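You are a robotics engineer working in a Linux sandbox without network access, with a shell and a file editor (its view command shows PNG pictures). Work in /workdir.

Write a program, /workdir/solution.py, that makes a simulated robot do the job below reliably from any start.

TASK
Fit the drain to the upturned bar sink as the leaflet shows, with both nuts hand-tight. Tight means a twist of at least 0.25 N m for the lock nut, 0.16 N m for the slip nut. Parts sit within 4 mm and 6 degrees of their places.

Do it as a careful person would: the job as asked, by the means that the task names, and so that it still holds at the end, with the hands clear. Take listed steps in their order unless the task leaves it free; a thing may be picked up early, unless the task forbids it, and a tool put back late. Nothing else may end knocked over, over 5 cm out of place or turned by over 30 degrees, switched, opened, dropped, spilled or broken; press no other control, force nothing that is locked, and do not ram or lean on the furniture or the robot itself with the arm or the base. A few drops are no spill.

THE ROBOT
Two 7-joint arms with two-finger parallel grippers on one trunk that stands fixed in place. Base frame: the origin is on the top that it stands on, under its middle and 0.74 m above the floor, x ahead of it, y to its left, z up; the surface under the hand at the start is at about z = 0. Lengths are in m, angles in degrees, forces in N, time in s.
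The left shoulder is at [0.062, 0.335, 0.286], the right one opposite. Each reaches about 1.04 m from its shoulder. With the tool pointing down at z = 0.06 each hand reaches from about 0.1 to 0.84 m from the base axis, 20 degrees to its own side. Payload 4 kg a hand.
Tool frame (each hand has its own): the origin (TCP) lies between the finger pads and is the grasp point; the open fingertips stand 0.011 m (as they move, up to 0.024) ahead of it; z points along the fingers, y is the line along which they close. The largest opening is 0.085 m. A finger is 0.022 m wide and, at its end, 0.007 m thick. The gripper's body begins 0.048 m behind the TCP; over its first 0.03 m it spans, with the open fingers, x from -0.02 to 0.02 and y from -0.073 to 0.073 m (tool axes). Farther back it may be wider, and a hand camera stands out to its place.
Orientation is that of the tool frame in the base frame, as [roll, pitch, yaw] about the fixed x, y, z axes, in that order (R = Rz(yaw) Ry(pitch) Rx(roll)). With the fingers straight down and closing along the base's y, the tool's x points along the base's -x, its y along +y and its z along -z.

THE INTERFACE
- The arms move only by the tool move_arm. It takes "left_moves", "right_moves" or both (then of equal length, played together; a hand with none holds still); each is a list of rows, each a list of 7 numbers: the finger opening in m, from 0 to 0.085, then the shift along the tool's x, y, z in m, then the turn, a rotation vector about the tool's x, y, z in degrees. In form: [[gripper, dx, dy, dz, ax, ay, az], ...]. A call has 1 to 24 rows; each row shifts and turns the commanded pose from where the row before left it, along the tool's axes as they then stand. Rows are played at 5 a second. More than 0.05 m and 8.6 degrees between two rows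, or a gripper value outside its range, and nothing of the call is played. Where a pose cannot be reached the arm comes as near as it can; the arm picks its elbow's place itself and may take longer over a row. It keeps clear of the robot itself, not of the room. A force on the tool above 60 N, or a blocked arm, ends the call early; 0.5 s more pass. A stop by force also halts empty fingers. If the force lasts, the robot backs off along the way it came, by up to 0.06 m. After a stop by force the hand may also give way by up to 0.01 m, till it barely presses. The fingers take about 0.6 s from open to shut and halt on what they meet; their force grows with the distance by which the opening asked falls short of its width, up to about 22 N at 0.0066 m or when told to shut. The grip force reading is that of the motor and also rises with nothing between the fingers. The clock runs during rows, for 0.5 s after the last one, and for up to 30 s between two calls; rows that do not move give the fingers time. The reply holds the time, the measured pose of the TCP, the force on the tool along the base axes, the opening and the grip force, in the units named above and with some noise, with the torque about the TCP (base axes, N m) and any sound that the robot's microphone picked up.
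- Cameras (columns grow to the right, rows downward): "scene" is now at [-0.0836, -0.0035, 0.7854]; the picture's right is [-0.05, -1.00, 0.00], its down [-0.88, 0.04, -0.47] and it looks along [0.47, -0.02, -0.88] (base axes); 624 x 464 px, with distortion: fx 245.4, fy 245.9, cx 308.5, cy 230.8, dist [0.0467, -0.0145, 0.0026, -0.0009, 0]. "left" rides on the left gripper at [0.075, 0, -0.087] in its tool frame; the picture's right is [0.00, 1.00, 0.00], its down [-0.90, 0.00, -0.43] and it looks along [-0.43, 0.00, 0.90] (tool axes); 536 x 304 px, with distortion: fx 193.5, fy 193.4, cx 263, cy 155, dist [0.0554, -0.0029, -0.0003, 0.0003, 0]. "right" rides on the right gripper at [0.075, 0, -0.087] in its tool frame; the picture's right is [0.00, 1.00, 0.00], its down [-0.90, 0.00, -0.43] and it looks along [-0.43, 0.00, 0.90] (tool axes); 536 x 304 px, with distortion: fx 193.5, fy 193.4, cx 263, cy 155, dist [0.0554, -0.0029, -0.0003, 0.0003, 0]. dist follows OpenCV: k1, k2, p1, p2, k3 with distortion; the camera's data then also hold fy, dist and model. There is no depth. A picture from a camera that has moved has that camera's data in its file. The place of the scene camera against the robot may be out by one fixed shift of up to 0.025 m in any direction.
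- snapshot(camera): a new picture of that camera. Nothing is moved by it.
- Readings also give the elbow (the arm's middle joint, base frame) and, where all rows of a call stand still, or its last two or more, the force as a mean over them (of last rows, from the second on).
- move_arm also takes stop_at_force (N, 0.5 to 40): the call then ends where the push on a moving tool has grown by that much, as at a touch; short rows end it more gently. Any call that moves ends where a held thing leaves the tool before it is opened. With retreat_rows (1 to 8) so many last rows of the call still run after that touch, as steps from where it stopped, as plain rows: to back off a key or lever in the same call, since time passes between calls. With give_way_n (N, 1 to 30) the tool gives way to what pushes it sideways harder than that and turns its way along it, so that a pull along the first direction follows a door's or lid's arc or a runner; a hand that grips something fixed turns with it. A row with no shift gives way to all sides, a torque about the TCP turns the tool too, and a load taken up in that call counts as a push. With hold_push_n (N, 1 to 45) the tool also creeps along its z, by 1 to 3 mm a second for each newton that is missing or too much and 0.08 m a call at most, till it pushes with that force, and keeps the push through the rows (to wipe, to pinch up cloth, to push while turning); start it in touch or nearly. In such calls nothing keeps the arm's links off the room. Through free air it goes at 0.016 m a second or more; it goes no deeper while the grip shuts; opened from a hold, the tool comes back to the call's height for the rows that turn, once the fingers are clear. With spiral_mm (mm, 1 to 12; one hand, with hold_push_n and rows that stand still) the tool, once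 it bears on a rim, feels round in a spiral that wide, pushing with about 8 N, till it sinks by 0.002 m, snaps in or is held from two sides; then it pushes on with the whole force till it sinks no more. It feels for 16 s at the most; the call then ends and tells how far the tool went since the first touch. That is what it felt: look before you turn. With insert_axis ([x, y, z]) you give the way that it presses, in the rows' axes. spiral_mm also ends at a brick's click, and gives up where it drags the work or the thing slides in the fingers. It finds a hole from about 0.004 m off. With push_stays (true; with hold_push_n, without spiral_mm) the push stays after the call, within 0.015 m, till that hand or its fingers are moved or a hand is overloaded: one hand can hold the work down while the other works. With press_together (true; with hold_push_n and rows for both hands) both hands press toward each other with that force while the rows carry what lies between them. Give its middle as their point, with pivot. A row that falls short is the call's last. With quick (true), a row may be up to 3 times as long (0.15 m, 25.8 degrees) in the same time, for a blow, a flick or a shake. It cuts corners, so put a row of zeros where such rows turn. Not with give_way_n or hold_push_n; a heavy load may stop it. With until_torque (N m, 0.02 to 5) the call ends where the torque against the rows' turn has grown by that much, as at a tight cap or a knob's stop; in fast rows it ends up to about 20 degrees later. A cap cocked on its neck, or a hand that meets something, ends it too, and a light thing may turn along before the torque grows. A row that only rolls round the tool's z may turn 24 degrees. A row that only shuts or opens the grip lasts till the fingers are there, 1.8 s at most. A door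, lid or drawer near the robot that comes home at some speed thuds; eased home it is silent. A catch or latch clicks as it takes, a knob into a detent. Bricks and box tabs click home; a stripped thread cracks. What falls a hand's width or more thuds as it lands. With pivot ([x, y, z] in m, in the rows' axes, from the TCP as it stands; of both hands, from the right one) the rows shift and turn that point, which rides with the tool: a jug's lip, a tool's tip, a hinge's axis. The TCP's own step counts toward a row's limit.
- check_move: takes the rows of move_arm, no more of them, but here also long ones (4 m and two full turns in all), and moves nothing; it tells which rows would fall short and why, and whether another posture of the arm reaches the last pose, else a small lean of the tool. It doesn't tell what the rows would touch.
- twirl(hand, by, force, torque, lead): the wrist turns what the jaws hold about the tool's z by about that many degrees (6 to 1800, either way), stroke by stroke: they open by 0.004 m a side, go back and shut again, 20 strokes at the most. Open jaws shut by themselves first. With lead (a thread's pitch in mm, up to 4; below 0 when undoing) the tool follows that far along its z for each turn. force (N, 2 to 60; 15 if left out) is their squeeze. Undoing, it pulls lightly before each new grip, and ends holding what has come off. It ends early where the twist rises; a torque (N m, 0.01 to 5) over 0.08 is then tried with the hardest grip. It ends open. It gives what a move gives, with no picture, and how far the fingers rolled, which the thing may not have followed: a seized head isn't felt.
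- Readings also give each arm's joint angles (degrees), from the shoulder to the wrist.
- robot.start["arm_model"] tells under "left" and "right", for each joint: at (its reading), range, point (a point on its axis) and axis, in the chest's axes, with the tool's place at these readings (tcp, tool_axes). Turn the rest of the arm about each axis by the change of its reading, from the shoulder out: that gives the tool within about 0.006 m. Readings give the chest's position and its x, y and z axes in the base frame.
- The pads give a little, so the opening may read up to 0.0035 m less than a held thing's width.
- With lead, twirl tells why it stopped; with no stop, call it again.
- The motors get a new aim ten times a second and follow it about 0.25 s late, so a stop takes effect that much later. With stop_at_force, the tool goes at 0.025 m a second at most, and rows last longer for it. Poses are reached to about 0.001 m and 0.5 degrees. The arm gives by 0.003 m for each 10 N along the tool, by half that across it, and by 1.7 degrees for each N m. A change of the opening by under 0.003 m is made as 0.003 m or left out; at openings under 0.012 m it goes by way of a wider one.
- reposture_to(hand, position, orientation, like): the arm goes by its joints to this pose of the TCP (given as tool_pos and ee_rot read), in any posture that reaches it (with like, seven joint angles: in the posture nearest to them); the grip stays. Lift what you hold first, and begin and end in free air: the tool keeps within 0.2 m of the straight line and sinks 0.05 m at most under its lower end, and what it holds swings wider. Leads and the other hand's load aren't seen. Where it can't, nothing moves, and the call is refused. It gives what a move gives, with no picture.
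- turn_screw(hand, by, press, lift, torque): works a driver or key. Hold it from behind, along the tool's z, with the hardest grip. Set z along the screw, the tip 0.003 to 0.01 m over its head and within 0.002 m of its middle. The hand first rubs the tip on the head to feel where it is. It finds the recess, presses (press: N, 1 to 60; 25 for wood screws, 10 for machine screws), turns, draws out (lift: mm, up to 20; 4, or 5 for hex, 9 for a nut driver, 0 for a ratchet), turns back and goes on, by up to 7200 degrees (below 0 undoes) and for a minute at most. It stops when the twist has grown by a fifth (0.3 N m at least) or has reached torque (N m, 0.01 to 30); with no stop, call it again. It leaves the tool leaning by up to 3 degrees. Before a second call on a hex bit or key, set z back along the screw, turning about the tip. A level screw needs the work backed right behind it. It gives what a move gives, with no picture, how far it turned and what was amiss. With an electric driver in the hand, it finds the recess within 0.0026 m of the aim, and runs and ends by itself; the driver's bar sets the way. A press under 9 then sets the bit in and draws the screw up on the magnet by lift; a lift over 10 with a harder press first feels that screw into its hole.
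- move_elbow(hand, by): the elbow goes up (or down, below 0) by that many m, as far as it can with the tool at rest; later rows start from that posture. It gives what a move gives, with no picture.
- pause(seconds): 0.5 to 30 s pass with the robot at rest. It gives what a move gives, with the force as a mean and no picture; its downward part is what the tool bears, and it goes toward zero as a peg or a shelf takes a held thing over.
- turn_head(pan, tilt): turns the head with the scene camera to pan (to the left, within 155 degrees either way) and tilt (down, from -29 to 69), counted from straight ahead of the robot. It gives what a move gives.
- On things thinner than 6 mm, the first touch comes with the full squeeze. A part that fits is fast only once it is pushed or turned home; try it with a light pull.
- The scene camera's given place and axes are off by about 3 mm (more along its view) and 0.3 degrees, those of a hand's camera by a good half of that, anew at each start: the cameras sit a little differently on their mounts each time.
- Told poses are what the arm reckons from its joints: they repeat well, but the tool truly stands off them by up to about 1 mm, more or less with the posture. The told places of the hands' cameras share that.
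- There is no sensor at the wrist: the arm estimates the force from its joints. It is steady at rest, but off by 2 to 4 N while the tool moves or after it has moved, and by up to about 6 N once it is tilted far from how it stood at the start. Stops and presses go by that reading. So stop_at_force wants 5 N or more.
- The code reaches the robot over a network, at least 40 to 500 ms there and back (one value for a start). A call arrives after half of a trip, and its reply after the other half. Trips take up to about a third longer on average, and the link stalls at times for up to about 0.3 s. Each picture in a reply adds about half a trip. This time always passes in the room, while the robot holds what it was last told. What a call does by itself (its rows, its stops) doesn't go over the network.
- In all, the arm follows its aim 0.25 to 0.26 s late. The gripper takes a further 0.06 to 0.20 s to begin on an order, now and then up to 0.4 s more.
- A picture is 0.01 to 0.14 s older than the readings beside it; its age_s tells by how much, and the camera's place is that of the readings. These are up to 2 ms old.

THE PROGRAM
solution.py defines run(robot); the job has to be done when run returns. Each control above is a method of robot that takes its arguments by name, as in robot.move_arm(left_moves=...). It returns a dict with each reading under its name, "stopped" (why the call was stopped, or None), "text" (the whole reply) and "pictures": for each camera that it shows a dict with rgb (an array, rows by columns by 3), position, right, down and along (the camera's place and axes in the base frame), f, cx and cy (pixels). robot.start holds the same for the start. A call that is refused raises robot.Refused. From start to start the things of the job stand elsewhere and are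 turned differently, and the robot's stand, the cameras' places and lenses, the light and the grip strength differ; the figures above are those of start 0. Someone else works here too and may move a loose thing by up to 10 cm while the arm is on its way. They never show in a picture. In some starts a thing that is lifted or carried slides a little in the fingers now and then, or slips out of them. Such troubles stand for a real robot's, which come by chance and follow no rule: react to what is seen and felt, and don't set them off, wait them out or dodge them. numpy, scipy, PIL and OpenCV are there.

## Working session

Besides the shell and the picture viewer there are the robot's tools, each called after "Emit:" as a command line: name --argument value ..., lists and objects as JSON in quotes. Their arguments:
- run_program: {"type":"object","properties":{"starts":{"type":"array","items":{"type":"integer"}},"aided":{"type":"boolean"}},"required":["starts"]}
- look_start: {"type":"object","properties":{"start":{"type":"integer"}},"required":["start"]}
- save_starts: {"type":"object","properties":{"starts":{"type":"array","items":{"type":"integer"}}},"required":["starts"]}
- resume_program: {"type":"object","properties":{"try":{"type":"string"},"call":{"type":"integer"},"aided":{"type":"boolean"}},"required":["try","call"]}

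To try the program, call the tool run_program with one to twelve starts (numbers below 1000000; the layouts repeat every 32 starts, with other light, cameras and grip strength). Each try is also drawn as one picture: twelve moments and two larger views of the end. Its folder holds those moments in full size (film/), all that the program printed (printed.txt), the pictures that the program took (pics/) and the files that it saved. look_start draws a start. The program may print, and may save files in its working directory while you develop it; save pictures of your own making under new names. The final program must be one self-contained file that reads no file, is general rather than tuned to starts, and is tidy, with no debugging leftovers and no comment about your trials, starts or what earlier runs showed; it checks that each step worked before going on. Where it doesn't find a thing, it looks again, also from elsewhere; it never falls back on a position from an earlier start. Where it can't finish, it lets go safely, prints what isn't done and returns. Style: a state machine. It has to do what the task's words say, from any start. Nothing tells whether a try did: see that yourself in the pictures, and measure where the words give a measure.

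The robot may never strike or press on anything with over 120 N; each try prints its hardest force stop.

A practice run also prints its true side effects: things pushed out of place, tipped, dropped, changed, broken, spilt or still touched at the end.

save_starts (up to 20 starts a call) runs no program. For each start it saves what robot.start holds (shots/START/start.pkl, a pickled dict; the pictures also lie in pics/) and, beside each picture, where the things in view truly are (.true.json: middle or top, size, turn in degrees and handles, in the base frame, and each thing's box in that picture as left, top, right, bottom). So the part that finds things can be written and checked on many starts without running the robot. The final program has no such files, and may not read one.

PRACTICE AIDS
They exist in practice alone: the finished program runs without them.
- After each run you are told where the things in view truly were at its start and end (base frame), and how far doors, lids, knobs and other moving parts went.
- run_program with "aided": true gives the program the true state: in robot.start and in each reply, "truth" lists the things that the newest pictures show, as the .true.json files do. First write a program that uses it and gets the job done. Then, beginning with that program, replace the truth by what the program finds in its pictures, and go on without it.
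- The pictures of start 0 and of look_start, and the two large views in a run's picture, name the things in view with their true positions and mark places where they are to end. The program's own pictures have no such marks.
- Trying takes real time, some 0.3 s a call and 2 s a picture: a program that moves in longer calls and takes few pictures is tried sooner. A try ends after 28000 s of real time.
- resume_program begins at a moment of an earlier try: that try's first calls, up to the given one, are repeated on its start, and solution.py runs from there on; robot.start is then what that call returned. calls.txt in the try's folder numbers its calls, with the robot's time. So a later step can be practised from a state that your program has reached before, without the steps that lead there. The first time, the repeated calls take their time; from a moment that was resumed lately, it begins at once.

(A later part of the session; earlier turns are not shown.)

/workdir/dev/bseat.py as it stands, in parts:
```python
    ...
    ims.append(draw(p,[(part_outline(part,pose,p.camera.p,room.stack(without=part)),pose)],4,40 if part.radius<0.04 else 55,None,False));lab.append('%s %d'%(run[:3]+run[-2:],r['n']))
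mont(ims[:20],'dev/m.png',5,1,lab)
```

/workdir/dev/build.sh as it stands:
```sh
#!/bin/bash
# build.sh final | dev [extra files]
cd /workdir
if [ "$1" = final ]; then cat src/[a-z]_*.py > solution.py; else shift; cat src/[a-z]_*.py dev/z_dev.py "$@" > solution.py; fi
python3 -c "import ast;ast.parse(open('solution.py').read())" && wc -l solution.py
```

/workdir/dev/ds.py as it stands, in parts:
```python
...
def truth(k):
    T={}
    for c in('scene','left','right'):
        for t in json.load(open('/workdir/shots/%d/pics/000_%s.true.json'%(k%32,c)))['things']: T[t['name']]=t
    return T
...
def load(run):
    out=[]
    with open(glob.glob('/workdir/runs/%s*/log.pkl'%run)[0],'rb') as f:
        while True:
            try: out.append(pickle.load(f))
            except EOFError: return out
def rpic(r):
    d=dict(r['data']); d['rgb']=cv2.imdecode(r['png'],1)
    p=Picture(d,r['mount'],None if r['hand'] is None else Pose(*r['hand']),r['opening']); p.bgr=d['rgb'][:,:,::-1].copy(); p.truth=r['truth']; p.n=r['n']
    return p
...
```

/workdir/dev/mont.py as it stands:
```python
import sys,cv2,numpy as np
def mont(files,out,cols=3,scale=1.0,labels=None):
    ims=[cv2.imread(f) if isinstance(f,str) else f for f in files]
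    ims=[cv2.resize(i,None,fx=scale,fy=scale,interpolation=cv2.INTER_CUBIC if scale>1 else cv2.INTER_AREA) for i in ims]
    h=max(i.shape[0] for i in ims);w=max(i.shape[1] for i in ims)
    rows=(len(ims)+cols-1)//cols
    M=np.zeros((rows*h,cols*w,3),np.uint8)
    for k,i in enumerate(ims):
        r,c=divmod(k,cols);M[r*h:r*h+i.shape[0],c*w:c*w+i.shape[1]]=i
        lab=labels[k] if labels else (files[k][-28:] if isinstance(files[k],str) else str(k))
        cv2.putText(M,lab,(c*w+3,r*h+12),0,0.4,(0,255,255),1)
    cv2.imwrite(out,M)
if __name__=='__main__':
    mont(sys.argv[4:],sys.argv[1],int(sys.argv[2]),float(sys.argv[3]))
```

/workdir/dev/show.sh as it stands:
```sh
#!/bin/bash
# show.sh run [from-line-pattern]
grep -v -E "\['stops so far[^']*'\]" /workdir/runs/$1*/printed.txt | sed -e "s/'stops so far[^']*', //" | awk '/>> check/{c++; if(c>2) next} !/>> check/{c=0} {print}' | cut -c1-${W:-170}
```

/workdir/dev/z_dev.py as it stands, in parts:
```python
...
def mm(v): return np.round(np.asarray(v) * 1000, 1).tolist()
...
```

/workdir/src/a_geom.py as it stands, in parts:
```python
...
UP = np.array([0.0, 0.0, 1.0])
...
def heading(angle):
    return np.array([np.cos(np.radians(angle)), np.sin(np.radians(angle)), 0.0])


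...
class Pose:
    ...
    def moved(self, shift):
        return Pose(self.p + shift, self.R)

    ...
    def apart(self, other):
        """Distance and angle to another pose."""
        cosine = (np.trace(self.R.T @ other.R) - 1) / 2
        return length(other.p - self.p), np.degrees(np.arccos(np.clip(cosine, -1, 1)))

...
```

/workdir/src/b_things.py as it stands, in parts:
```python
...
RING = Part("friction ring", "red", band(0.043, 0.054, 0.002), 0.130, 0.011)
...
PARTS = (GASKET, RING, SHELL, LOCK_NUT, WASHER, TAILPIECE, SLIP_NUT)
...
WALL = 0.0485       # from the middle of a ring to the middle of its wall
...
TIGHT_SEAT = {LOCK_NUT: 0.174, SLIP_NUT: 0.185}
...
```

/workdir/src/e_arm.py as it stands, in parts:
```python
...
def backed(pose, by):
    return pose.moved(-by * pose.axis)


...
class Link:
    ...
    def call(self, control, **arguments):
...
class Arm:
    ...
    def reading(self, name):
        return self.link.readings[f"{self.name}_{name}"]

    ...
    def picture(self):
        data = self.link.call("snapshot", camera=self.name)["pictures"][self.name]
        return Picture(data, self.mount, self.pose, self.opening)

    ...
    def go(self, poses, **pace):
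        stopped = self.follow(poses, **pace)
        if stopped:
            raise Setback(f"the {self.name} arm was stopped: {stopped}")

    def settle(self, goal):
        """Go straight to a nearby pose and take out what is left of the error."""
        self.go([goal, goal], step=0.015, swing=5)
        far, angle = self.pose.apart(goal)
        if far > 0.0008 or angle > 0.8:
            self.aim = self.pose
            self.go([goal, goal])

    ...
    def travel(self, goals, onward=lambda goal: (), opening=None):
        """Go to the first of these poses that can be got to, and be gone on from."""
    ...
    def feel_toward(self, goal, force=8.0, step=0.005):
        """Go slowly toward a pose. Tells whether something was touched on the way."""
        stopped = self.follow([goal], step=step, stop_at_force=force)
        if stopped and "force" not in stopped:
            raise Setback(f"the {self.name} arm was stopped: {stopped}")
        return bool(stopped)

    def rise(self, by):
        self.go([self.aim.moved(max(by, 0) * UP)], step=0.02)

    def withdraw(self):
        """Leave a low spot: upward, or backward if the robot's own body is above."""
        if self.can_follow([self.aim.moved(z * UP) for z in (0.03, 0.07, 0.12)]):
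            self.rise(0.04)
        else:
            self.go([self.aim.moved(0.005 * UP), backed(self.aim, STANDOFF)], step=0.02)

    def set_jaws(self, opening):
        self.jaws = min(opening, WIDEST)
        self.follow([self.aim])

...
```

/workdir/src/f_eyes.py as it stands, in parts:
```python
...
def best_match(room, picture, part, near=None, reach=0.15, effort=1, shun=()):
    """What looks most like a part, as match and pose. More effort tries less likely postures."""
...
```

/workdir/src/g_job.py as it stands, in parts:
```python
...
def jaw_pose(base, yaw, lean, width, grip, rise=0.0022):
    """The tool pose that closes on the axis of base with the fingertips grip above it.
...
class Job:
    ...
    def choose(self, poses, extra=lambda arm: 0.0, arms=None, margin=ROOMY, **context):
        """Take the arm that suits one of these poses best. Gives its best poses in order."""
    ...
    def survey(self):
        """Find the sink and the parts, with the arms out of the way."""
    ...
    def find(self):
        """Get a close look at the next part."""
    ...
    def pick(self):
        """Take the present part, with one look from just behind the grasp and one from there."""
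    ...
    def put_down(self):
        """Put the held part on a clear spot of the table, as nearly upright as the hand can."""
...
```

```bash
cd /workdir; dev/show.sh 026_start4 | sed -n 150,330p | grep -E "again|feel_toward|Setback|grasp|stopped|best_match|travel" | cut -c1-130
```

```text
    227 right travel [0.342 0.148 0.11 ] yaw 135 lean 10 q [48, 47, -11, 75, -2, 63, 80]
    228 again 0.98 at [358.0, 186.9, 8.2] tilt 11 err [2.2, -1.1, -1.8] (true tilt 11)
     >> 230 move_arm ['stopped in row 12 (right hand): the force on the tool changed by as much as was asked; the commanded pose n
    230 right feel_toward True left [-1.1, 0.3, -6.4] F [-1.4, 0.3, 1.1]
    232 again 0.98 at [358.0, 186.8, 8.2] tilt 11 err [2.2, -1.3, -1.8] (true tilt 11)
Setback: the jaws did not close on the friction ring.
    239 right travel [0.345 0.2   0.181] yaw 135 lean 10 q [50, 45, -13, 65, -1, 68, 76]
    240 best_match friction ring e3 0.96 at [358.4, 185.3, -0.0] tilt 0 err [2.4, -1.7, -10.0] (true tilt 11)
    243 right travel [0.4   0.161 0.099] yaw 60 lean -0 q [60, 50, 10, 69, -9, 62, 11]
    244 again 0.52 at [356.0, 186.1, 0.0] tilt 0 err [0.0, -0.9, -10.0] (true tilt 11)
    244 best_match friction ring e3 0.95 at [356.8, 186.2, 8.3] tilt 11 err [1.0, -0.9, -1.7] (true tilt 11)
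    247 right travel [0.404 0.22  0.103] yaw 135 lean 6 q [52, 61, -9, 45, 1, 79, 79]
    248 again 0.98 at [357.2, 186.4, 8.3] tilt 11 err [1.4, -0.6, -1.7] (true tilt 11)
    251 right feel_toward False left [0.3, -0.0, -1.3] F [-0.6, -0.6, 2.8]
    252 again 0.97 at [357.2, 186.1, 8.3] tilt 11 err [2.4, -2.0, -1.7] (true tilt 11)
Setback: the jaws did not close on the friction ring.
    259 right travel [0.344 0.199 0.181] yaw 135 lean 10 q [51, 45, -13, 65, 0, 68, 76]
    260 best_match friction ring e3 0.96 at [358.4, 187.5, -0.0] tilt 0 err [2.4, -1.5, -10.0] (true tilt 11)
    263 right travel [0.4   0.163 0.099] yaw 60 lean -0 q [61, 50, 11, 69, -9, 62, 10]
    264 again 0.52 at [356.2, 187.8, 0.0] tilt 0 err [0.2, -1.2, -10.0] (true tilt 11)
    264 best_match friction ring e3 0.95 at [357.0, 188.1, 8.5] tilt 11 err [1.2, -1.0, -1.6] (true tilt 11)
    268 right travel [0.337 0.154 0.112] yaw -45 lean -5 q [64, 47, 15, 73, -19, 67, -90]
    269 again 0.98 at [356.7, 189.1, 8.5] tilt 11 err [0.9, 0.0, -1.6] (true tilt 11)
     >> 271 move_arm ['stopped in row 12 (right hand): the force on the tool changed by as much as was asked; the commanded pose n
    271 right feel_toward True left [-0.7, -0.3, -4.7] F [0.3, 0.4, 1.6]
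    273 again 0.98 at [356.5, 189.0, 8.5] tilt 11 err [1.6, -0.0, -1.6] (true tilt 11)
Setback: the jaws did not close on the friction ring.
    280 right travel [0.375 0.184 0.181] yaw -15 lean 10 q [71, 44, 16, 65, -2, 69, -74]
    281 best_match friction ring e3 0.97 at [355.8, 189.3, 5.1] tilt 8 err [0.9, 0.3, -4.9] (true tilt 11)
    285 right travel [0.321 0.179 0.11 ] yaw 90 lean 6 q [52, 46, -10, 76, -3, 57, 33]
    286 again 0.98 at [357.0, 187.4, 5.1] tilt 8 err [2.1, -1.6, -4.9] (true tilt 11)
     >> 288 move_arm ['stopped in row 12 (right hand): the force on the tool changed by as much as was asked; the commanded pose n
    288 right feel_toward True left [-1.6, 0.4, -9.7] F [0.3, 0.0, 1.5]
Setback: the fingers met something on the way to the friction ring.
    293 right travel [0.357 0.206 0.181] yaw 90 lean 10 q [54, 41, -8, 71, 1, 59, 30]
    294 best_match friction ring e3 0.96 at [356.0, 186.8, 0.0] tilt 0 err [1.0, -2.2, -10.0] (true tilt 11)
    297 right travel [0.398 0.163 0.099] yaw 60 lean -0 q [56, 50, 2, 69, -1, 62, 5]
    298 again 0.51 at [356.0, 188.1, 0.0] tilt 0 err [1.0, -0.9, -10.0] (true tilt 11)
    298 best_match friction ring e3 0.95 at [357.0, 188.2, 8.4] tilt 11 err [2.2, -0.8, -1.6] (true tilt 11)
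    301 right travel [0.334 0.208 0.115] yaw 60 lean -3 q [56, 52, -4, 62, -8, 70, 4]
    302 again 0.98 at [356.7, 187.9, 8.4] tilt 11 err [1.9, -1.1, -1.6] (true tilt 11)
     >> 304 move_arm ['stopped in row 12 (right hand): the force on the tool changed by as much as was asked; the commanded pose n
    304 right feel_toward True left [-1.4, 0.1, -5.8] F [-0.6, 0.3, 1.5]
    306 again 0.97 at [356.3, 187.7, 8.4] tilt 11 err [1.5, -1.3, -1.6] (true tilt 11)
Setback: the jaws did not close on the friction ring.
    313 right travel [0.366 0.204 0.181] yaw 60 lean 10 q [61, 40, 2, 73, -2, 57, 1]
    314 best_match friction ring e3 0.95 at [356.8, 188.5, 8.6] tilt 10 err [1.9, -0.6, -1.4] (true tilt 11)
    321 right travel [ 0.265 -0.685  0.38 ] yaw -60 lean 0 q [-56, 13, 5, 78, -1, 89, 2]
    330 left travel [0.391 0.138 0.101] yaw -150 lean 3 q [36, 31, 6, 108, -2, 48, 122]
    331 again 0.98 at [355.8, 190.6, 8.6] tilt 10 err [1.0, 1.6, -1.4] (true tilt 11)
     >> 333 move_arm ['stopped in row 12 (left hand): the force on the tool changed by as much as was asked; the commanded pose no
    333 left feel_toward True left [-0.0, -0.2, -3.0] F [-0.4, 0.6, 1.4]
    335 again 0.96 at [356.4, 191.3, 8.6] tilt 10 err [1.6, 2.2, -1.4] (true tilt 11)
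    336 left grasp opening 0.0097 force 32.0 held [-0.0, 48.5, 26.4] slant -5
Setback: the friction ring slipped out of the jaws.
    345 left travel [0.338 0.023 0.175] yaw -135 lean 0 q [50, 23, 4, 104, -2, 53, 89]
    346 best_match friction ring e3 0.53 at [435.0, 93.4, -0.0] tilt 0 err [0.0, -0.6, -2.0] (true tilt 178)
    351 left travel [0.18 0.45 0.38] yaw 45 lean 0 q [-29, -21, 9, 109, 3, 92, -7]
    352 best_match friction ring e1 0.84 at [434.7, 102.9, 0.0] tilt 0 err [-0.3, 8.9, -2.0] (true tilt 178)
    357 left travel [0.41  0.089 0.179] yaw 30 lean 25 q [45, 23, -9, 111, 38, 50, -109]
    358 best_match friction ring e3 0.97 at [435.4, 94.0, -0.0] tilt 0 err [0.4, 0.0, -2.0] (true tilt 178)
    363 left travel [0.18 0.45 0.38] yaw 45 lean 0 q [-36, -20, 5, 109, 2, 92, -4]
    371 right travel [0.401 0.128 0.099] yaw 45 lean 0 q [46, 47, -13, 75, 11, 59, -16]
    372 again 0.98 at [436.2, 92.0, -0.0] tilt 0 err [1.2, -2.0, -2.0] (true tilt 178)
    375 right feel_toward False left [0.4, -1.0, -1.3] F [-0.5, -0.8, 3.3]
    376 again 0.97 at [436.0, 92.1, 0.0] tilt 0 err [1.0, -1.9, -2.0] (true tilt 178)
    377 right grasp opening 0.0123 force 31.4 held [-1.2, 48.5, 24.1] slant 1
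Setback: the friction ring slipped out of the jaws.
    386 right travel [0.408 0.085 0.179] yaw 15 lean 25 q [65, 28, 9, 101, 22, 35, -60]
    387 best_match friction ring e3 0.82 at [434.0, 92.3, 11.2] tilt 12 err [3.2, -0.7, 9.2] (true tilt 178)
    391 right travel [0.408 0.11  0.117] yaw 74 lean -6 q [43, 52, -10, 63, 1, 75, 24]
    392 again 0.79 at [433.1, 94.5, 7.3] tilt 1 err [2.1, 1.5, 5.3] (true tilt 178)
    395 right travel [0.392 0.12  0.107] yaw 60 lean -1 q [51, 45, -5, 77, 3, 59, 4]
    396 again 0.95 at [432.5, 93.4, 4.3] tilt 1 err [1.5, 0.4, 2.3] (true tilt 178)
    398 right feel_toward False left [-0.3, -0.2, -0.2] F [0.7, 0.5, 0.7]
    399 again 0.84 at [432.4, 91.0, 1.8] tilt 4 err [1.4, -1.9, -0.2] (true tilt 178)
Setback: the jaws did not close on the friction ring.
    407 right travel [0.432 0.063 0.179] yaw 90 lean 25 q [25, 30, -15, 98, -19, 39, 67]
    408 best_match friction ring e3 0.96 at [427.0, 95.7, -0.0] tilt 0 err [1.0, -1.3, -2.0] (true tilt 178)
    411 right travel [0.445 0.141 0.1  ] yaw 150 lean -4 q [47, 52, -12, 66, 15, 63, 88]
    412 again 0.98 at [428.1, 95.1, 0.0] tilt 0 err [2.1, -1.9, -2.0] (true tilt 178)
    414 right feel_toward False left [0.6, 0.0, -1.6] F [0.0, 0.7, 2.8]
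    415 again 0.94 at [427.7, 95.0, 0.0] tilt 0 err [1.7, -2.0, -2.0] (true tilt 178)
     >> 416 move_arm ['stopped in row 1 (right hand): the force on the tool passed its limit at 60 N (the readings are from after 
Setback: the jaws did not close on the friction ring.
    426 right travel [ 0.265 -0.685  0.38 ] yaw -60 lean 0 q [-57, 13, 4, 78, -1, 89, 2]
```

```bash
cd /workdir; dev/show.sh 026_start2 | grep -E "again|feel_toward|Setback|grasp|stopped|DROP|fit_seated|fit_held" | cut -c1-140
```

```text
    58 again 0.98 at [257.6, 357.5, 18.0] tilt 0 err [-0.4, 0.5, -0.5] (true tilt 0)
    60 right feel_toward False left [-0.4, -0.1, -0.0] F [0.9, 0.2, -0.3]
    62 again 0.98 at [257.8, 357.5, 18.0] tilt 0 err [-0.2, 0.5, -0.5] (true tilt 0)
    63 right grasp opening 0.0125 force 20.1 held [0.6, 48.5, 19.5] slant 8
   ## DROP rubber gasket from [0.258 0.273 0.125]
Setback: the rubber gasket slipped out of the jaws.
    85 again 0.96 at [288.8, 302.6, 18.0] tilt 0 err [-0.2, 0.6, -0.5] (true tilt 1)
    87 right feel_toward False left [-0.2, -0.4, 0.5] F [-0.2, -0.5, 0.3]
    89 again 0.89 at [289.0, 302.0, 18.0] tilt 0 err [-0.0, -0.0, -0.5] (true tilt 1)
    90 right grasp opening 0.0112 force 19.7 held [0.3, -48.5, 19.5] slant 8
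   ## DROP rubber gasket from [0.369 0.247 0.123]
Setback: the rubber gasket slipped out of the jaws.
    104 again 0.94 at [317.3, 259.5, 15.8] tilt 12 err [0.5, 1.7, 1.3] (true tilt 13)
    106 right feel_toward False left [0.4, -0.3, 0.4] F [1.3, -0.3, 0.4]
    108 again 0.88 at [321.3, 257.3, 13.1] tilt 14 err [-0.4, 0.5, -0.4] (true tilt 14)
    120 again 0.87 at [321.6, 257.7, 13.1] tilt 14 err [-0.1, 0.8, -0.4] (true tilt 14)
     >> 122 move_arm ['stopped in row 10 (left hand): the force on the tool changed by as much as was asked; the commanded pose now l']
    122 left feel_toward True left [-6.2, -2.7, -17.0] F [1.1, 1.0, 2.0]
Setback: the fingers met something on the way to the rubber gasket.
    142 again 0.98 at [321.6, 257.4, 13.2] tilt 14 err [-0.1, 0.6, -0.3] (true tilt 14)
    144 right feel_toward False left [0.2, -0.1, 0.1] F [0.5, 0.6, 2.0]
    146 again 0.96 at [322.0, 257.6, 13.2] tilt 14 err [0.3, 0.8, -0.3] (true tilt 14)
    147 right grasp opening 0.0120 force 19.8 held [1.7, 48.5, 20.7] slant -18
   ## DROP rubber gasket from [0.346 0.085 0.213]
Setback: the rubber gasket slipped out of the jaws.
    167 again 0.87 at [337.9, 163.3, 8.6] tilt 9 err [0.0, 1.2, -3.0] (true tilt 9)
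    171 again 0.98 at [337.4, 163.1, 8.6] tilt 9 err [-0.4, 0.9, -3.0] (true tilt 9)
    174 right feel_toward False left [-0.4, 0.4, 0.3] F [-1.0, 1.2, 0.5]
    175 again 0.95 at [337.7, 163.5, 11.3] tilt 10 err [-0.1, 1.4, -0.2] (true tilt 9)
    176 right grasp opening 0.0116 force 19.7 held [0.3, -48.5, 21.4] slant 0
    183 fit_held SLIDE [-0.6, 1.6, -2.6] 3.5  at [360.8, -28.7, 221.5] tilt 4 err [0.9, 0.3, -0.0] (true tilt 3)
    186 right feel_toward False left [0.1, -0.8, 0.5] F [0.5, 0.6, 0.9] foot 0.1648
    192 fit_seated rubber gasket [0.0, 0.0, 0.0] tilt 0 true [0.361, -0.03, 0.129] [0.127, 0.13] tilt 0 yaw -113.0
    203 again 0.98 at [257.7, 228.5, 18.0] tilt 0 err [-0.3, 0.5, -0.0] (true tilt 0)
    205 right feel_toward False left [0.8, -0.1, -0.3] F [1.4, 0.1, 0.1]
    208 again 0.95 at [258.1, 228.6, 18.0] tilt 0 err [0.1, 0.6, -0.0] (true tilt 0)
    209 right grasp opening 0.0116 force 20.1 held [0.1, 48.5, 18.1] slant -0
   ## DROP friction ring from [ 0.313 -0.041  0.236]
Setback: the friction ring slipped out of the jaws.
    221 fit_seated friction ring [0.0, 0.0, 0.0] tilt 0 true [0.36, -0.031, 0.131] [0.13, 0.132] tilt 0 yaw -81.0
```

```bash
cd /workdir; cat > dev/t.py <<'E'
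from ds import *
L=load('026_start4')
ims=[]
for n in (164,195,211,252,335,376,399,415,):
    r=[r for r in L if r['n']==n][0]; p=rpic(r)
    im=cv2.resize(p.bgr,None,fx=1.4,fy=1.4,interpolation=cv2.INTER_CUBIC); cv2.putText(im,str(n),(5,25),0,0.8,(255,255,255),2); ims.append(im)
cv2.imwrite('dev/m.png',np.vstack([np.hstack(ims[i:i+2]) for i in range(0,8,2)]))
print([ (k,v) for k,v in L[5]['truth'].items()])
E
python3 dev/t.py; grep -n -A6 "416 move_arm" runs/026_start4/printed.txt | cut -c1-250
```

```text
[('rubber gasket', {'name': 'rubber gasket', 'centre': [0.346, 0.305, 0.02], 'size': [0.108, 0.108, 0.003], 'yaw': -106.0, 'tilt': 0, 'foot_top_z': [0.018, 0.021]}), ('friction ring', {'name': 'friction ring', 'centre': [0.309, 0.174, 0.019], 'size': [0.108, 0.108, 0.002], 'yaw': -106.0, 'tilt': 0, 'foot_top_z': [0.018, 0.02]}), ('lock shell', {'name': 'lock shell', 'centre': [0.346, -0.557, 0.021], 'size': [0.107, 0.107, 0.042], 'yaw': 28.0, 'tilt': 0, 'foot_top_z': [0.0, 0.042]}), ('tailpiece washer', {'name': 'tailpiece washer', 'centre': [0.368, -0.292, 0.006], 'size': [0.044, 0.044, 0.012], 'yaw': -168.0, 'tilt': 0, 'foot_top_z': [0.0, 0.012]}), ('tailpiece', {'name': 'flanged tailpiece', 'centre': [0.569, -0.213, 0.038], 'size': [0.044, 0.044, 0.076], 'yaw': 141.0, 'tilt': 0, 'foot_top_z': [0.0, 0.076]}), ('slip nut', {'name': 'slip nut', 'centre': [0.197, -0.344, 0.008], 'size': [0.058, 0.058, 0.015], 'yaw': -124.0, 'tilt': 0, 'foot_top_z': [0.0, 0.015]}), ('seal rest', {'name': 'seal rest', 'centre': [0.328, 0.239, 0.009], 'size': [0.255, 0.12, 0.018], 'yaw': -106.0, 'tilt': 0, 'foot_top_z': [0.0, 0.018]}), ('drain leaflet', {'name': 'drain leaflet', 'centre': [0.611, 0.239, 0.133], 'size': [0.42, 0.193, 0.265], 'yaw': -87.0, 'tilt': 0, 'foot_top_z': [0.0, 0.265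]}), ('bar sink', {'name': 'bar sink', 'centre': [0.31, -0.08, 0.097], 'size': [0.3, 0.3, 0.193], 'yaw': -90.0, 'tilt': 0, 'foot_top_z': [0.0, 0.193]})]
274:     >> 416 move_arm ['stops so far: 1, the hardest at 60 N', 'stopped in row 1 (right hand): the force on the tool passed its limit at 60 N (the readings are from after the']
275-Setback: the jaws did not close on the friction ring.
276-== finish [friction ring] call 416 t=787
277-     >> 417 move_arm ['stops so far: 1, the hardest at 60 N']
278-     >> 419 move_arm ['stops so far: 1, the hardest at 60 N']
279-     >> 421 move_arm ['stops so far: 1, the hardest at 60 N']
280-     >> 422 move_arm ['stops so far: 1, the hardest at 60 N']
```

View /workdir/dev/m.png

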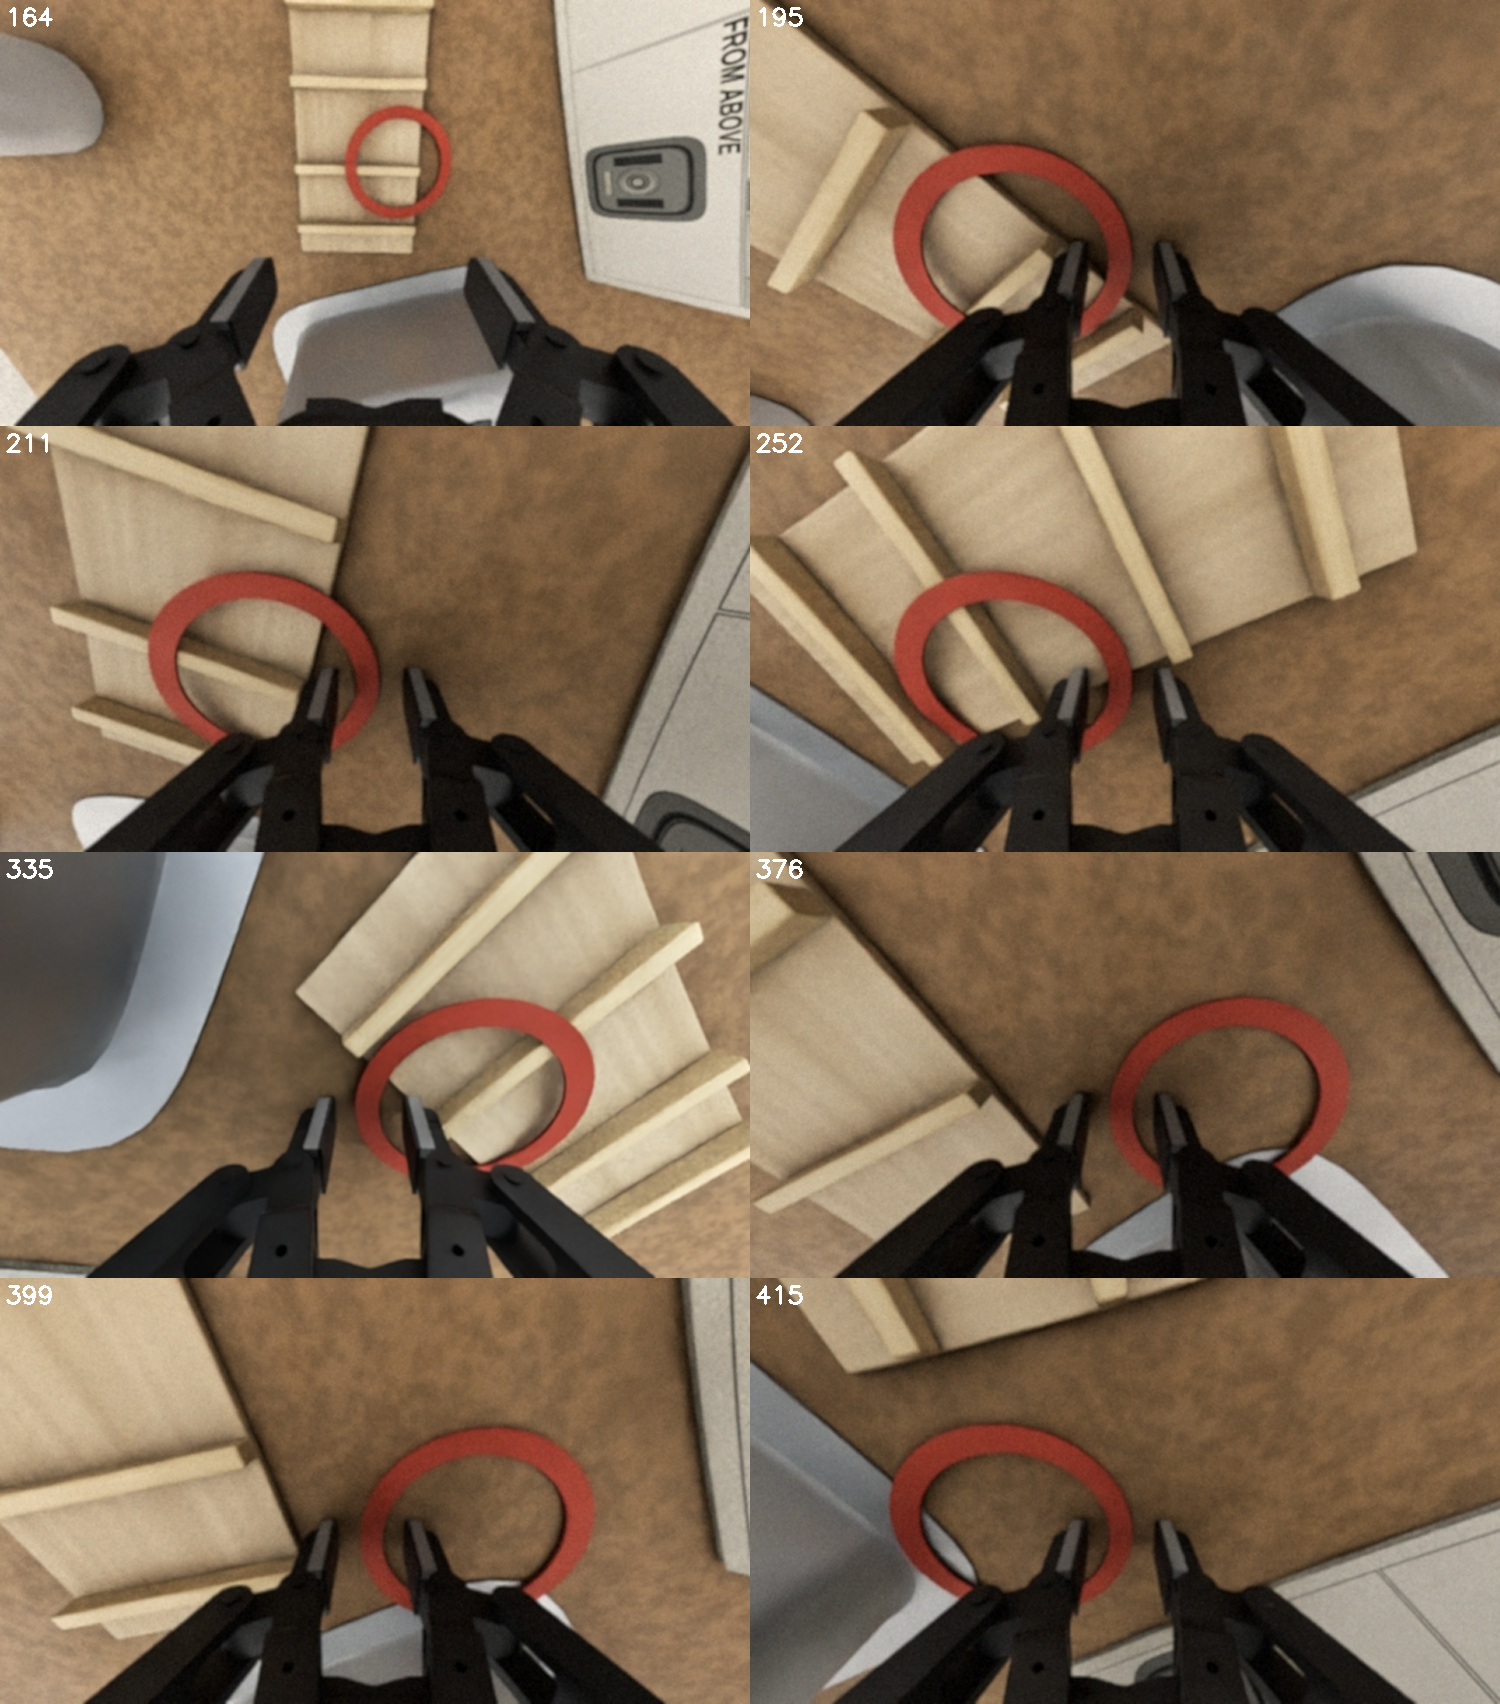

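```bash
cd /workdir; W=220 dev/show.sh 026_start4 | awk '/ 333 left feel/,/ 346 best/' ; W=220 dev/show.sh 026_start4 | awk '/ 375 right feel/,/ 387 best/'; sed -n '376,383p;396,402p;412,418p' runs/026_start4/calls.txt | cut -c1-260; cat dev/x2.py
```

```text
    333 left feel_toward True left [-0.0, -0.2, -3.0] F [-0.4, 0.6, 1.4]
    335 again 0.96 at [356.4, 191.3, 8.6] tilt 10 err [1.6, 2.2, -1.4] (true tilt 11)
    336 left grasp opening 0.0097 force 32.0 held [-0.0, 48.5, 26.4] slant -5
== place [friction ring] call 338 t=631
     >> 340 move_arm ['heard: thud']
   ## DROP friction ring from [0.402 0.018 0.259]
Setback: the friction ring slipped out of the jaws.
== recover [friction ring] call 341 t=637
== find [friction ring] call 342 t=639
    345 left travel [0.338 0.023 0.175] yaw -135 lean 0 q [50, 23, 4, 104, -2, 53, 89]
    346 best_match friction ring e3 0.53 at [435.0, 93.4, -0.0] tilt 0 err [0.0, -0.6, -2.0] (true tilt 178)
    375 right feel_toward False left [0.4, -1.0, -1.3] F [-0.5, -0.8, 3.3]
    376 again 0.97 at [436.0, 92.1, 0.0] tilt 0 err [1.0, -1.9, -2.0] (true tilt 178)
    377 right grasp opening 0.0123 force 31.4 held [-1.2, 48.5, 24.1] slant 1
== place [friction ring] call 379 t=720
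   ## DROP friction ring from [0.402 0.128 0.129]
Setback: the friction ring slipped out of the jaws.
== recover [friction ring] call 382 t=724
== find [friction ring] call 383 t=726
    386 right travel [0.408 0.085 0.179] yaw 15 lean 25 q [65, 28, 9, 101, 22, 35, -60]
    387 best_match friction ring e3 0.82 at [434.0, 92.3, 11.2] tilt 12 err [3.2, -0.7, 9.2] (true tilt 178)
376 716.7 s snapshot
377 718.4 s move_arm
378 718.7 s check_move
379 720.2 s move_arm
380 720.7 s check_move
381 722.9 s move_arm
382 724.1 s move_arm
383 725.8 s move_arm
396 748.4 s snapshot
397 751.5 s move_arm
398 754.8 s move_arm
399 755.1 s snapshot
400 756.8 s move_arm
401 758.1 s move_arm
402 758.4 s check_move
412 778.6 s snapshot
413 781.5 s move_arm
414 784.7 s move_arm
415 785.0 s snapshot
416 786.7 s move_arm
417 787.9 s move_arm
418 788.3 s check_move
def skip_to(job, part):
    for p in PARTS[:PARTS.index(part)]:
        job.room.fitted[p] = TIGHT_SEAT.get(p, p.seat); job.tight.add(p); job.room.loose.pop(p, None)
def dev_main(job):
    job.survey(); skip_to(job, WASHER); room = job.room
    job.find(); arm = job.arm
    for lean, grip, mode in [(l, g, m) for l, g in ((-24, .006), (-24, .007), (-24, .008), (0, .007), (0, .0085), (-16, .007)) for m in ('shut', 'ramp', 'soft') for _ in (0, 1)]:
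        try:
            pose = room.loose[WASHER]
            P = [jaw_pose(Pose(pose.p, np.eye(3)), y, lean, 0.034, grip) for y in YAWS]
            G = job.choose(P, arms=[arm], margin=0.0, opening=0.056, without=WASHER)
            goal = arm.travel([backed(g, 0.04) for g in G], opening=0.056)
            pic = arm.picture(); m, seen = best_match(room, pic, WASHER, pose.p, 0.06, 1); room.loose[WASHER] = seen
            g = jaw_pose(Pose(seen.p, np.eye(3)), goal.yaw, lean, 0.034, grip)
            arm.settle(g)
            if mode != 'shut':
                rows = [[o, 0, 0, 0, 0, 0, 0] for o in (0.044, 0.040, 0.037, 0.034, 0.031, 0.031, 0.031)]
                job.link.call('move_arm', **{arm.name + '_moves': rows}); arm.jaws = 0.031
            if mode != 'soft': arm.set_jaws(0.0)
            F = arm.reading('grasp_force'); o = arm.opening
            arm.rise(0.02); t = arm.picture().truth[WASHER.name]
            print('RES', lean, grip, mode, 'opening', o, arm.opening, F, 'moved', mm(np.array(t['centre']) - seen.p - [0, 0, 0.0257]), t['tilt'])
            arm.go([g.moved(0.0005 * UP)], step=0.01); arm.set_jaws(0.056); arm.go([goal])
        except Setback as e:
            print('RES', lean, grip, mode, e); arm.aim = arm.pose; arm.set_jaws(0.06); arm.withdraw()
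```

```bash
cd /workdir; cat > dev/x4.py <<'E'
def skip_to(job, part):
    for p in PARTS[:PARTS.index(part)]:
        job.room.fitted[p] = TIGHT_SEAT.get(p, p.seat); job.tight.add(p); job.room.loose.pop(p, None)
def dev_main(job):
    job.survey(); skip_to(job, RING); room = job.room
    job.find()
    while job.pick() == job.pick: pass
    job.put_down(); arm = job.arm
    k = 0
    for rep in range(3):
      for mode in ('old', 'touch0', 'touch1', 'touch2', 'hold3', 'hold6', 'pre'):
        k += 1
        try:
            pose = room.loose[RING]
            def G(pose, spoke, side): return jaw_pose(Pose(pose.p + WALL * heading(spoke), np.eye(3)), spoke + side, 0, 0.011, 0.0)
            opts = [(s, side) for s in range(k * 37 % 90, 360, 90) for side in (-90, 90)]
            P = [G(pose, *o) for o in opts]
            C = job.choose(P, arms=[arm], margin=0.0, opening=0.032, without=RING)
            goal = arm.travel([backed(g, 0.05) for g in C], opening=0.06)
            o = opts[int(np.argmin([sum(backed(g, 0.05).apart(goal)) for g in P]))]
            pic = arm.picture(); m, seen = best_match(room, pic, RING, pose.p, 0.06, 1); seen = Pose(seen.p * [1, 1, 0], np.eye(3)); room.loose[RING] = seen
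            g = G(seen, *o)
            arm.jaws = 0.02 if mode == 'pre' else 0.032
            arm.settle(backed(g, 0.012))
            if mode == 'old':
                if arm.feel_toward(backed(g, -0.003), force=7): arm.rise(0.002)
            elif mode.startswith('touch') or mode == 'pre':
                arm.feel_toward(backed(g, -0.008), force=7, step=0.002)
                print('   touched', mm(arm.pose.p - g.p), arm.reading('wrist_force'))
                if mode[-1] in '12': arm.aim = arm.pose; arm.rise(0.0007 * int(mode[-1]))
            else:
                arm.go([g]); job.link.call('move_arm', hold_push_n=float(mode[-1]), **{arm.name + '_moves': [[0.032, 0, 0, 0, 0, 0, 0]] * 8 + [[0.0] * 7] * 6}); arm.aim = arm.pose
            z0, F0 = mm(arm.pose.p - g.p)[2], arm.reading('wrist_force')
            arm.set_jaws(0.0)
            z1, F1, o1 = mm(arm.pose.p - g.p)[2], arm.reading('wrist_force'), arm.opening
            arm.rise(0.03); arm.go([arm.aim.moved([0.03, 0, 0]), arm.aim.moved([-0.03, 0, 0]), arm.aim]); t = arm.picture().truth[RING.name]
            print('RES', mode, 'z', z0, z1, 'F', F0, F1, 'opening', o1, arm.opening, 'ring z', t['centre'][2], 'tilt', t['tilt'])
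            arm.go([g.moved(0.002 * UP)], step=0.01); arm.set_jaws(0.032); arm.go([goal])
        except Setback as e:
            print('RES', mode, e); arm.aim = arm.pose; arm.set_jaws(0.032); arm.withdraw()
E
dev/build.sh dev dev/x4.py
```

```text
1925 solution.py
```

Emit:
run_program --starts '[2,4]' --aided true

```text
start 2: the program ran to its end; ended at 129 s after 85 calls; force stops 0; side effects: none; picture: runs/027_start2/film.png
truly, at the start (base frame, m): rubber gasket middle [0.258, 0.357, 0.02], turned -86.0 degrees; friction ring middle [0.268, 0.221, 0.019], turned -86.0 degrees; lock shell middle [0.049, -0.149, 0.021], turned 179.0 degrees; tailpiece washer middle [0.466, -0.374, 0.006], turned -70.0 degrees; flanged tailpiece middle [0.278, -0.488, 0.038], turned 59.0 degrees; lock nut middle [0.446, -0.503, 0.005], turned 171.0 degrees; slip nut middle [0.281, -0.26, 0.008], turned 101.0 degrees; bar sink middle [0.36, -0.03, 0.097], turned -90.0 degrees; sink clip carton middle [0.68, -0.51, 0.04], turned -97.0 degrees
truly, at the end (base frame, m): rubber gasket middle [0.252, 0.351, 0.02], turned -89.0 degrees; friction ring middle [0.318, 0.215, 0.013], turned -63.0 degrees; lock shell middle [0.049, -0.149, 0.021], turned 179.0 degrees; slip nut middle [0.281, -0.26, 0.008], turned 101.0 degrees; seal rest middle [0.253, 0.283, 0.009], turned -89.0 degrees; bar sink middle [0.36, -0.03, 0.097], turned -90.0 degrees; drain leaflet middle [0.583, 0.368, 0.133], turned -86.0 degrees
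  52 locate_sink True [361.3, -27.0] yaw 89.9 err [1.3, 3.0]
    52 calibrate 3 views [-0.2, 0.5, 4.0] [ 0.04 -0.03 -0.03] sink [360.2, -28.7]
    55 right travel [0.317 0.22  0.111] yaw 88 lean -0 q [63, 50, -4, 65, 3, 65, 21]
    56 again 0.97 at [268.4, 222.2, 18.0] tilt 0 err [0.4, 1.2, -0.0] (true tilt 0)
    58 right feel_toward False left [-0.1, 0.3, 0.1] F [0.8, 1.1, 0.3]
    60 again 0.93 at [268.6, 222.1, 18.0] tilt 0 err [0.6, 1.1, -0.0] (true tilt 0)
    61 right grasp opening 0.0116 force 20.0 held [0.6, -48.5, 18.7] slant 0
    66 right travel [0.374 0.199 0.071] yaw 90 lean 0 q [57, 54, -5, 65, 5, 61, 28]
    67 right feel_toward False left [-0.2, -0.2, 0.3] F [1.3, 0.4, 1.3] foot 0.0109
    72 right travel [0.286 0.171 0.085] yaw 127 lean 0 q [58, 46, -14, 81, 12, 54, 52]
    73 best_match friction ring e1 0.98 at [324.1, 201.9, 11.6] tilt 13 err [0.3, 0.8, -0.5] (true tilt 13)
     >> 76 move_arm ['stopped in row 3 (right hand): the force on the tool changed by as much as was asked; the commanded pose now l']
    76 right feel_toward True left [-5.2, -2.9, -17.1] F [1.3, 0.7, 1.3]
RES old z 17.0 18.3 F [2.6, 1.4, 2.2] [0.6, 0.1, 5.5] opening 0.0099 0.0099 ring z 0.043 tilt 16
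RES old the right arm was stopped: the arm fell short
Traceback (most recent call last):
  File "solution.py", line 1923, in dev_main
    arm.go([g.moved(0.002 * UP)], step=0.01); arm.set_jaws(0.032); arm.go([goal])
    ~~~~~~^^^^^^^^^^^^^^^^^^^^^^^^^^^^^^^^^^
  File "solution.py", line 896, in go
    raise Setback(f"the {self.name} arm was stopped: {stopped}")
<run_path>.Setback: the right arm was stopped: the arm fell short

During handling of the above exception, another exception occurred:

Traceback (most recent call last):
  File "solution.py", line 1882, in run
    if 'dev_main' in globals(): dev_main(job)
                                ~~~~~~~~^^^^^
  File "solution.py", line 1925, in dev_main
    print('RES', mode, e); arm.aim = arm.pose; arm.set_jaws(0.032); arm.withdraw()
                                                                    ~~~~~~~~~~~~^^
  File "solution.py", line 955, in withdraw
    self.rise(0.04)
    ~~~~~~~~~^^^^^^
  File "solution.py", line 950, in rise
    self.go([self.aim.moved(max(by, 0) * UP)], step=0.02)
    ~~~~~~~^^^^^^^^^^^^^^^^^^^^^^^^^^^^^^^^^^^^^^^^^^^^^^
  File "solution.py", line 896, in go
    raise Setback(f"the {self.name} arm was stopped: {stopped}")
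<run_path>.Setback: the right arm was stopped: the arm fell short

start 4: the program ran to its end; ended at 516 s after 352 calls; force stops 0; side effects: none; picture: runs/027_start4/film.png
truly, at the start (base frame, m): rubber gasket middle [0.346, 0.305, 0.02], turned -106.0 degrees; friction ring middle [0.309, 0.174, 0.019], turned -106.0 degrees; lock shell middle [0.346, -0.557, 0.021], turned 28.0 degrees; tailpiece washer middle [0.368, -0.292, 0.006], turned -168.0 degrees; flanged tailpiece middle [0.569, -0.213, 0.038], turned 141.0 degrees; slip nut middle [0.197, -0.344, 0.008], turned -124.0 degrees; bar sink middle [0.31, -0.08, 0.097], turned -90.0 degrees; drain leaflet middle [0.611, 0.239, 0.133], turned -87.0 degrees
truly, at the end (base frame, m): rubber gasket middle [0.352, 0.308, 0.02], turned -103.0 degrees; friction ring middle [0.192, 0.173, 0.001], turned -156.0 degrees; tailpiece washer middle [0.368, -0.292, 0.006], turned -168.0 degrees; flanged tailpiece middle [0.569, -0.213, 0.038], turned 141.0 degrees; slip nut middle [0.197, -0.344, 0.008], turned -124.0 degrees; seal rest middle [0.337, 0.242, 0.009], turned -103.0 degrees; bar sink middle [0.31, -0.08, 0.097], turned -90.0 degrees; drain leaflet middle [0.611, 0.239, 0.133], turned -87.0 degrees
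g e1 0.98 at [190.1, 172.9, -0.0] tilt 0 err [2.1, -0.1, -0.0] (true tilt 0)
     >> 296 move_arm ['stopped in row 11 (right hand): the force on the tool changed by as much as was asked; the commanded pose now ']
    296 right feel_toward True left [0.8, 0.2, -6.5] F [0.0, -1.2, 1.7]
   touched [-0.8, -0.2, -1.5] [0.0, -1.2, 1.7]
     >> 299 move_arm ['stopped in row 2 (right hand): the held thing left the tool; the commanded pose is now the measured one']
RES touch2 the right arm was stopped: stopped in row 2 (right hand): the held thing left the tool; the commanded pose is now the measured one
    306 left travel [0.456 0.436 0.38 ] yaw 15 lean 0 q [-9, 13, 8, 78, -2, 89, 2]
    310 right travel [0.176 0.126 0.074] yaw 163 lean 0 q [69, 39, -10, 99, 9, 43, 80]
    311 best_match friction ring e1 0.98 at [190.6, 173.5, -0.0] tilt 0 err [1.6, -0.5, -0.0] (true tilt 0)
     >> 317 move_arm ['stopped in row 2 (right hand): the held thing left the tool; the commanded pose is now the measured one']
RES hold3 the right arm was stopped: stopped in row 2 (right hand): the held thing left the tool; the commanded pose is now the measured one
    324 left travel [0.18 0.45 0.38] yaw 45 lean 0 q [-19, -21, 15, 109, 5, 92, -12]
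    327 right travel [0.236 0.19  0.074] yaw 110 lean 0 q [73, 46, 4, 82, -4, 52, 42]
    328 best_match friction ring e1 0.98 at [192.4, 173.2, -0.0] tilt 0 err [2.4, -0.8, -0.0] (true tilt 0)
     >> 334 move_arm ['stopped in row 2 (right hand): the held thing left the tool; the commanded pose is now the measured one']
RES hold6 the right arm was stopped: stopped in row 2 (right hand): the held thing left the tool; the commanded pose is now the measured one
    341 left travel [0.456 0.436 0.38 ] yaw 15 lean 0 q [-9, 13, 9, 78, -2, 89, 2]
    344 right travel [0.166 0.133 0.074] yaw 147 lean 0 q [72, 39, -8, 99, 8, 43, 63]
    345 best_match friction ring e1 0.98 at [194.0, 173.9, -0.0] tilt 0 err [2.0, -1.1, -0.0] (true tilt 0)
     >> 347 move_arm ['stopped in row 10 (right hand): the force on the tool changed by as much as was asked; the commanded pose now ']
    347 right feel_toward True left [-0.2, -0.4, -7.5] F [0.0, -0.6, 0.8]
   touched [0.2, 0.4, -0.5] [0.0, -0.6, 0.8]
     >> 349 move_arm ['stopped in row 2 (right hand): the held thing left the tool; the commanded pose is now the measured one']
RES pre the right arm was stopped: stopped in row 2 (right hand): the held thing left the tool; the commanded pose is now the measured one
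```

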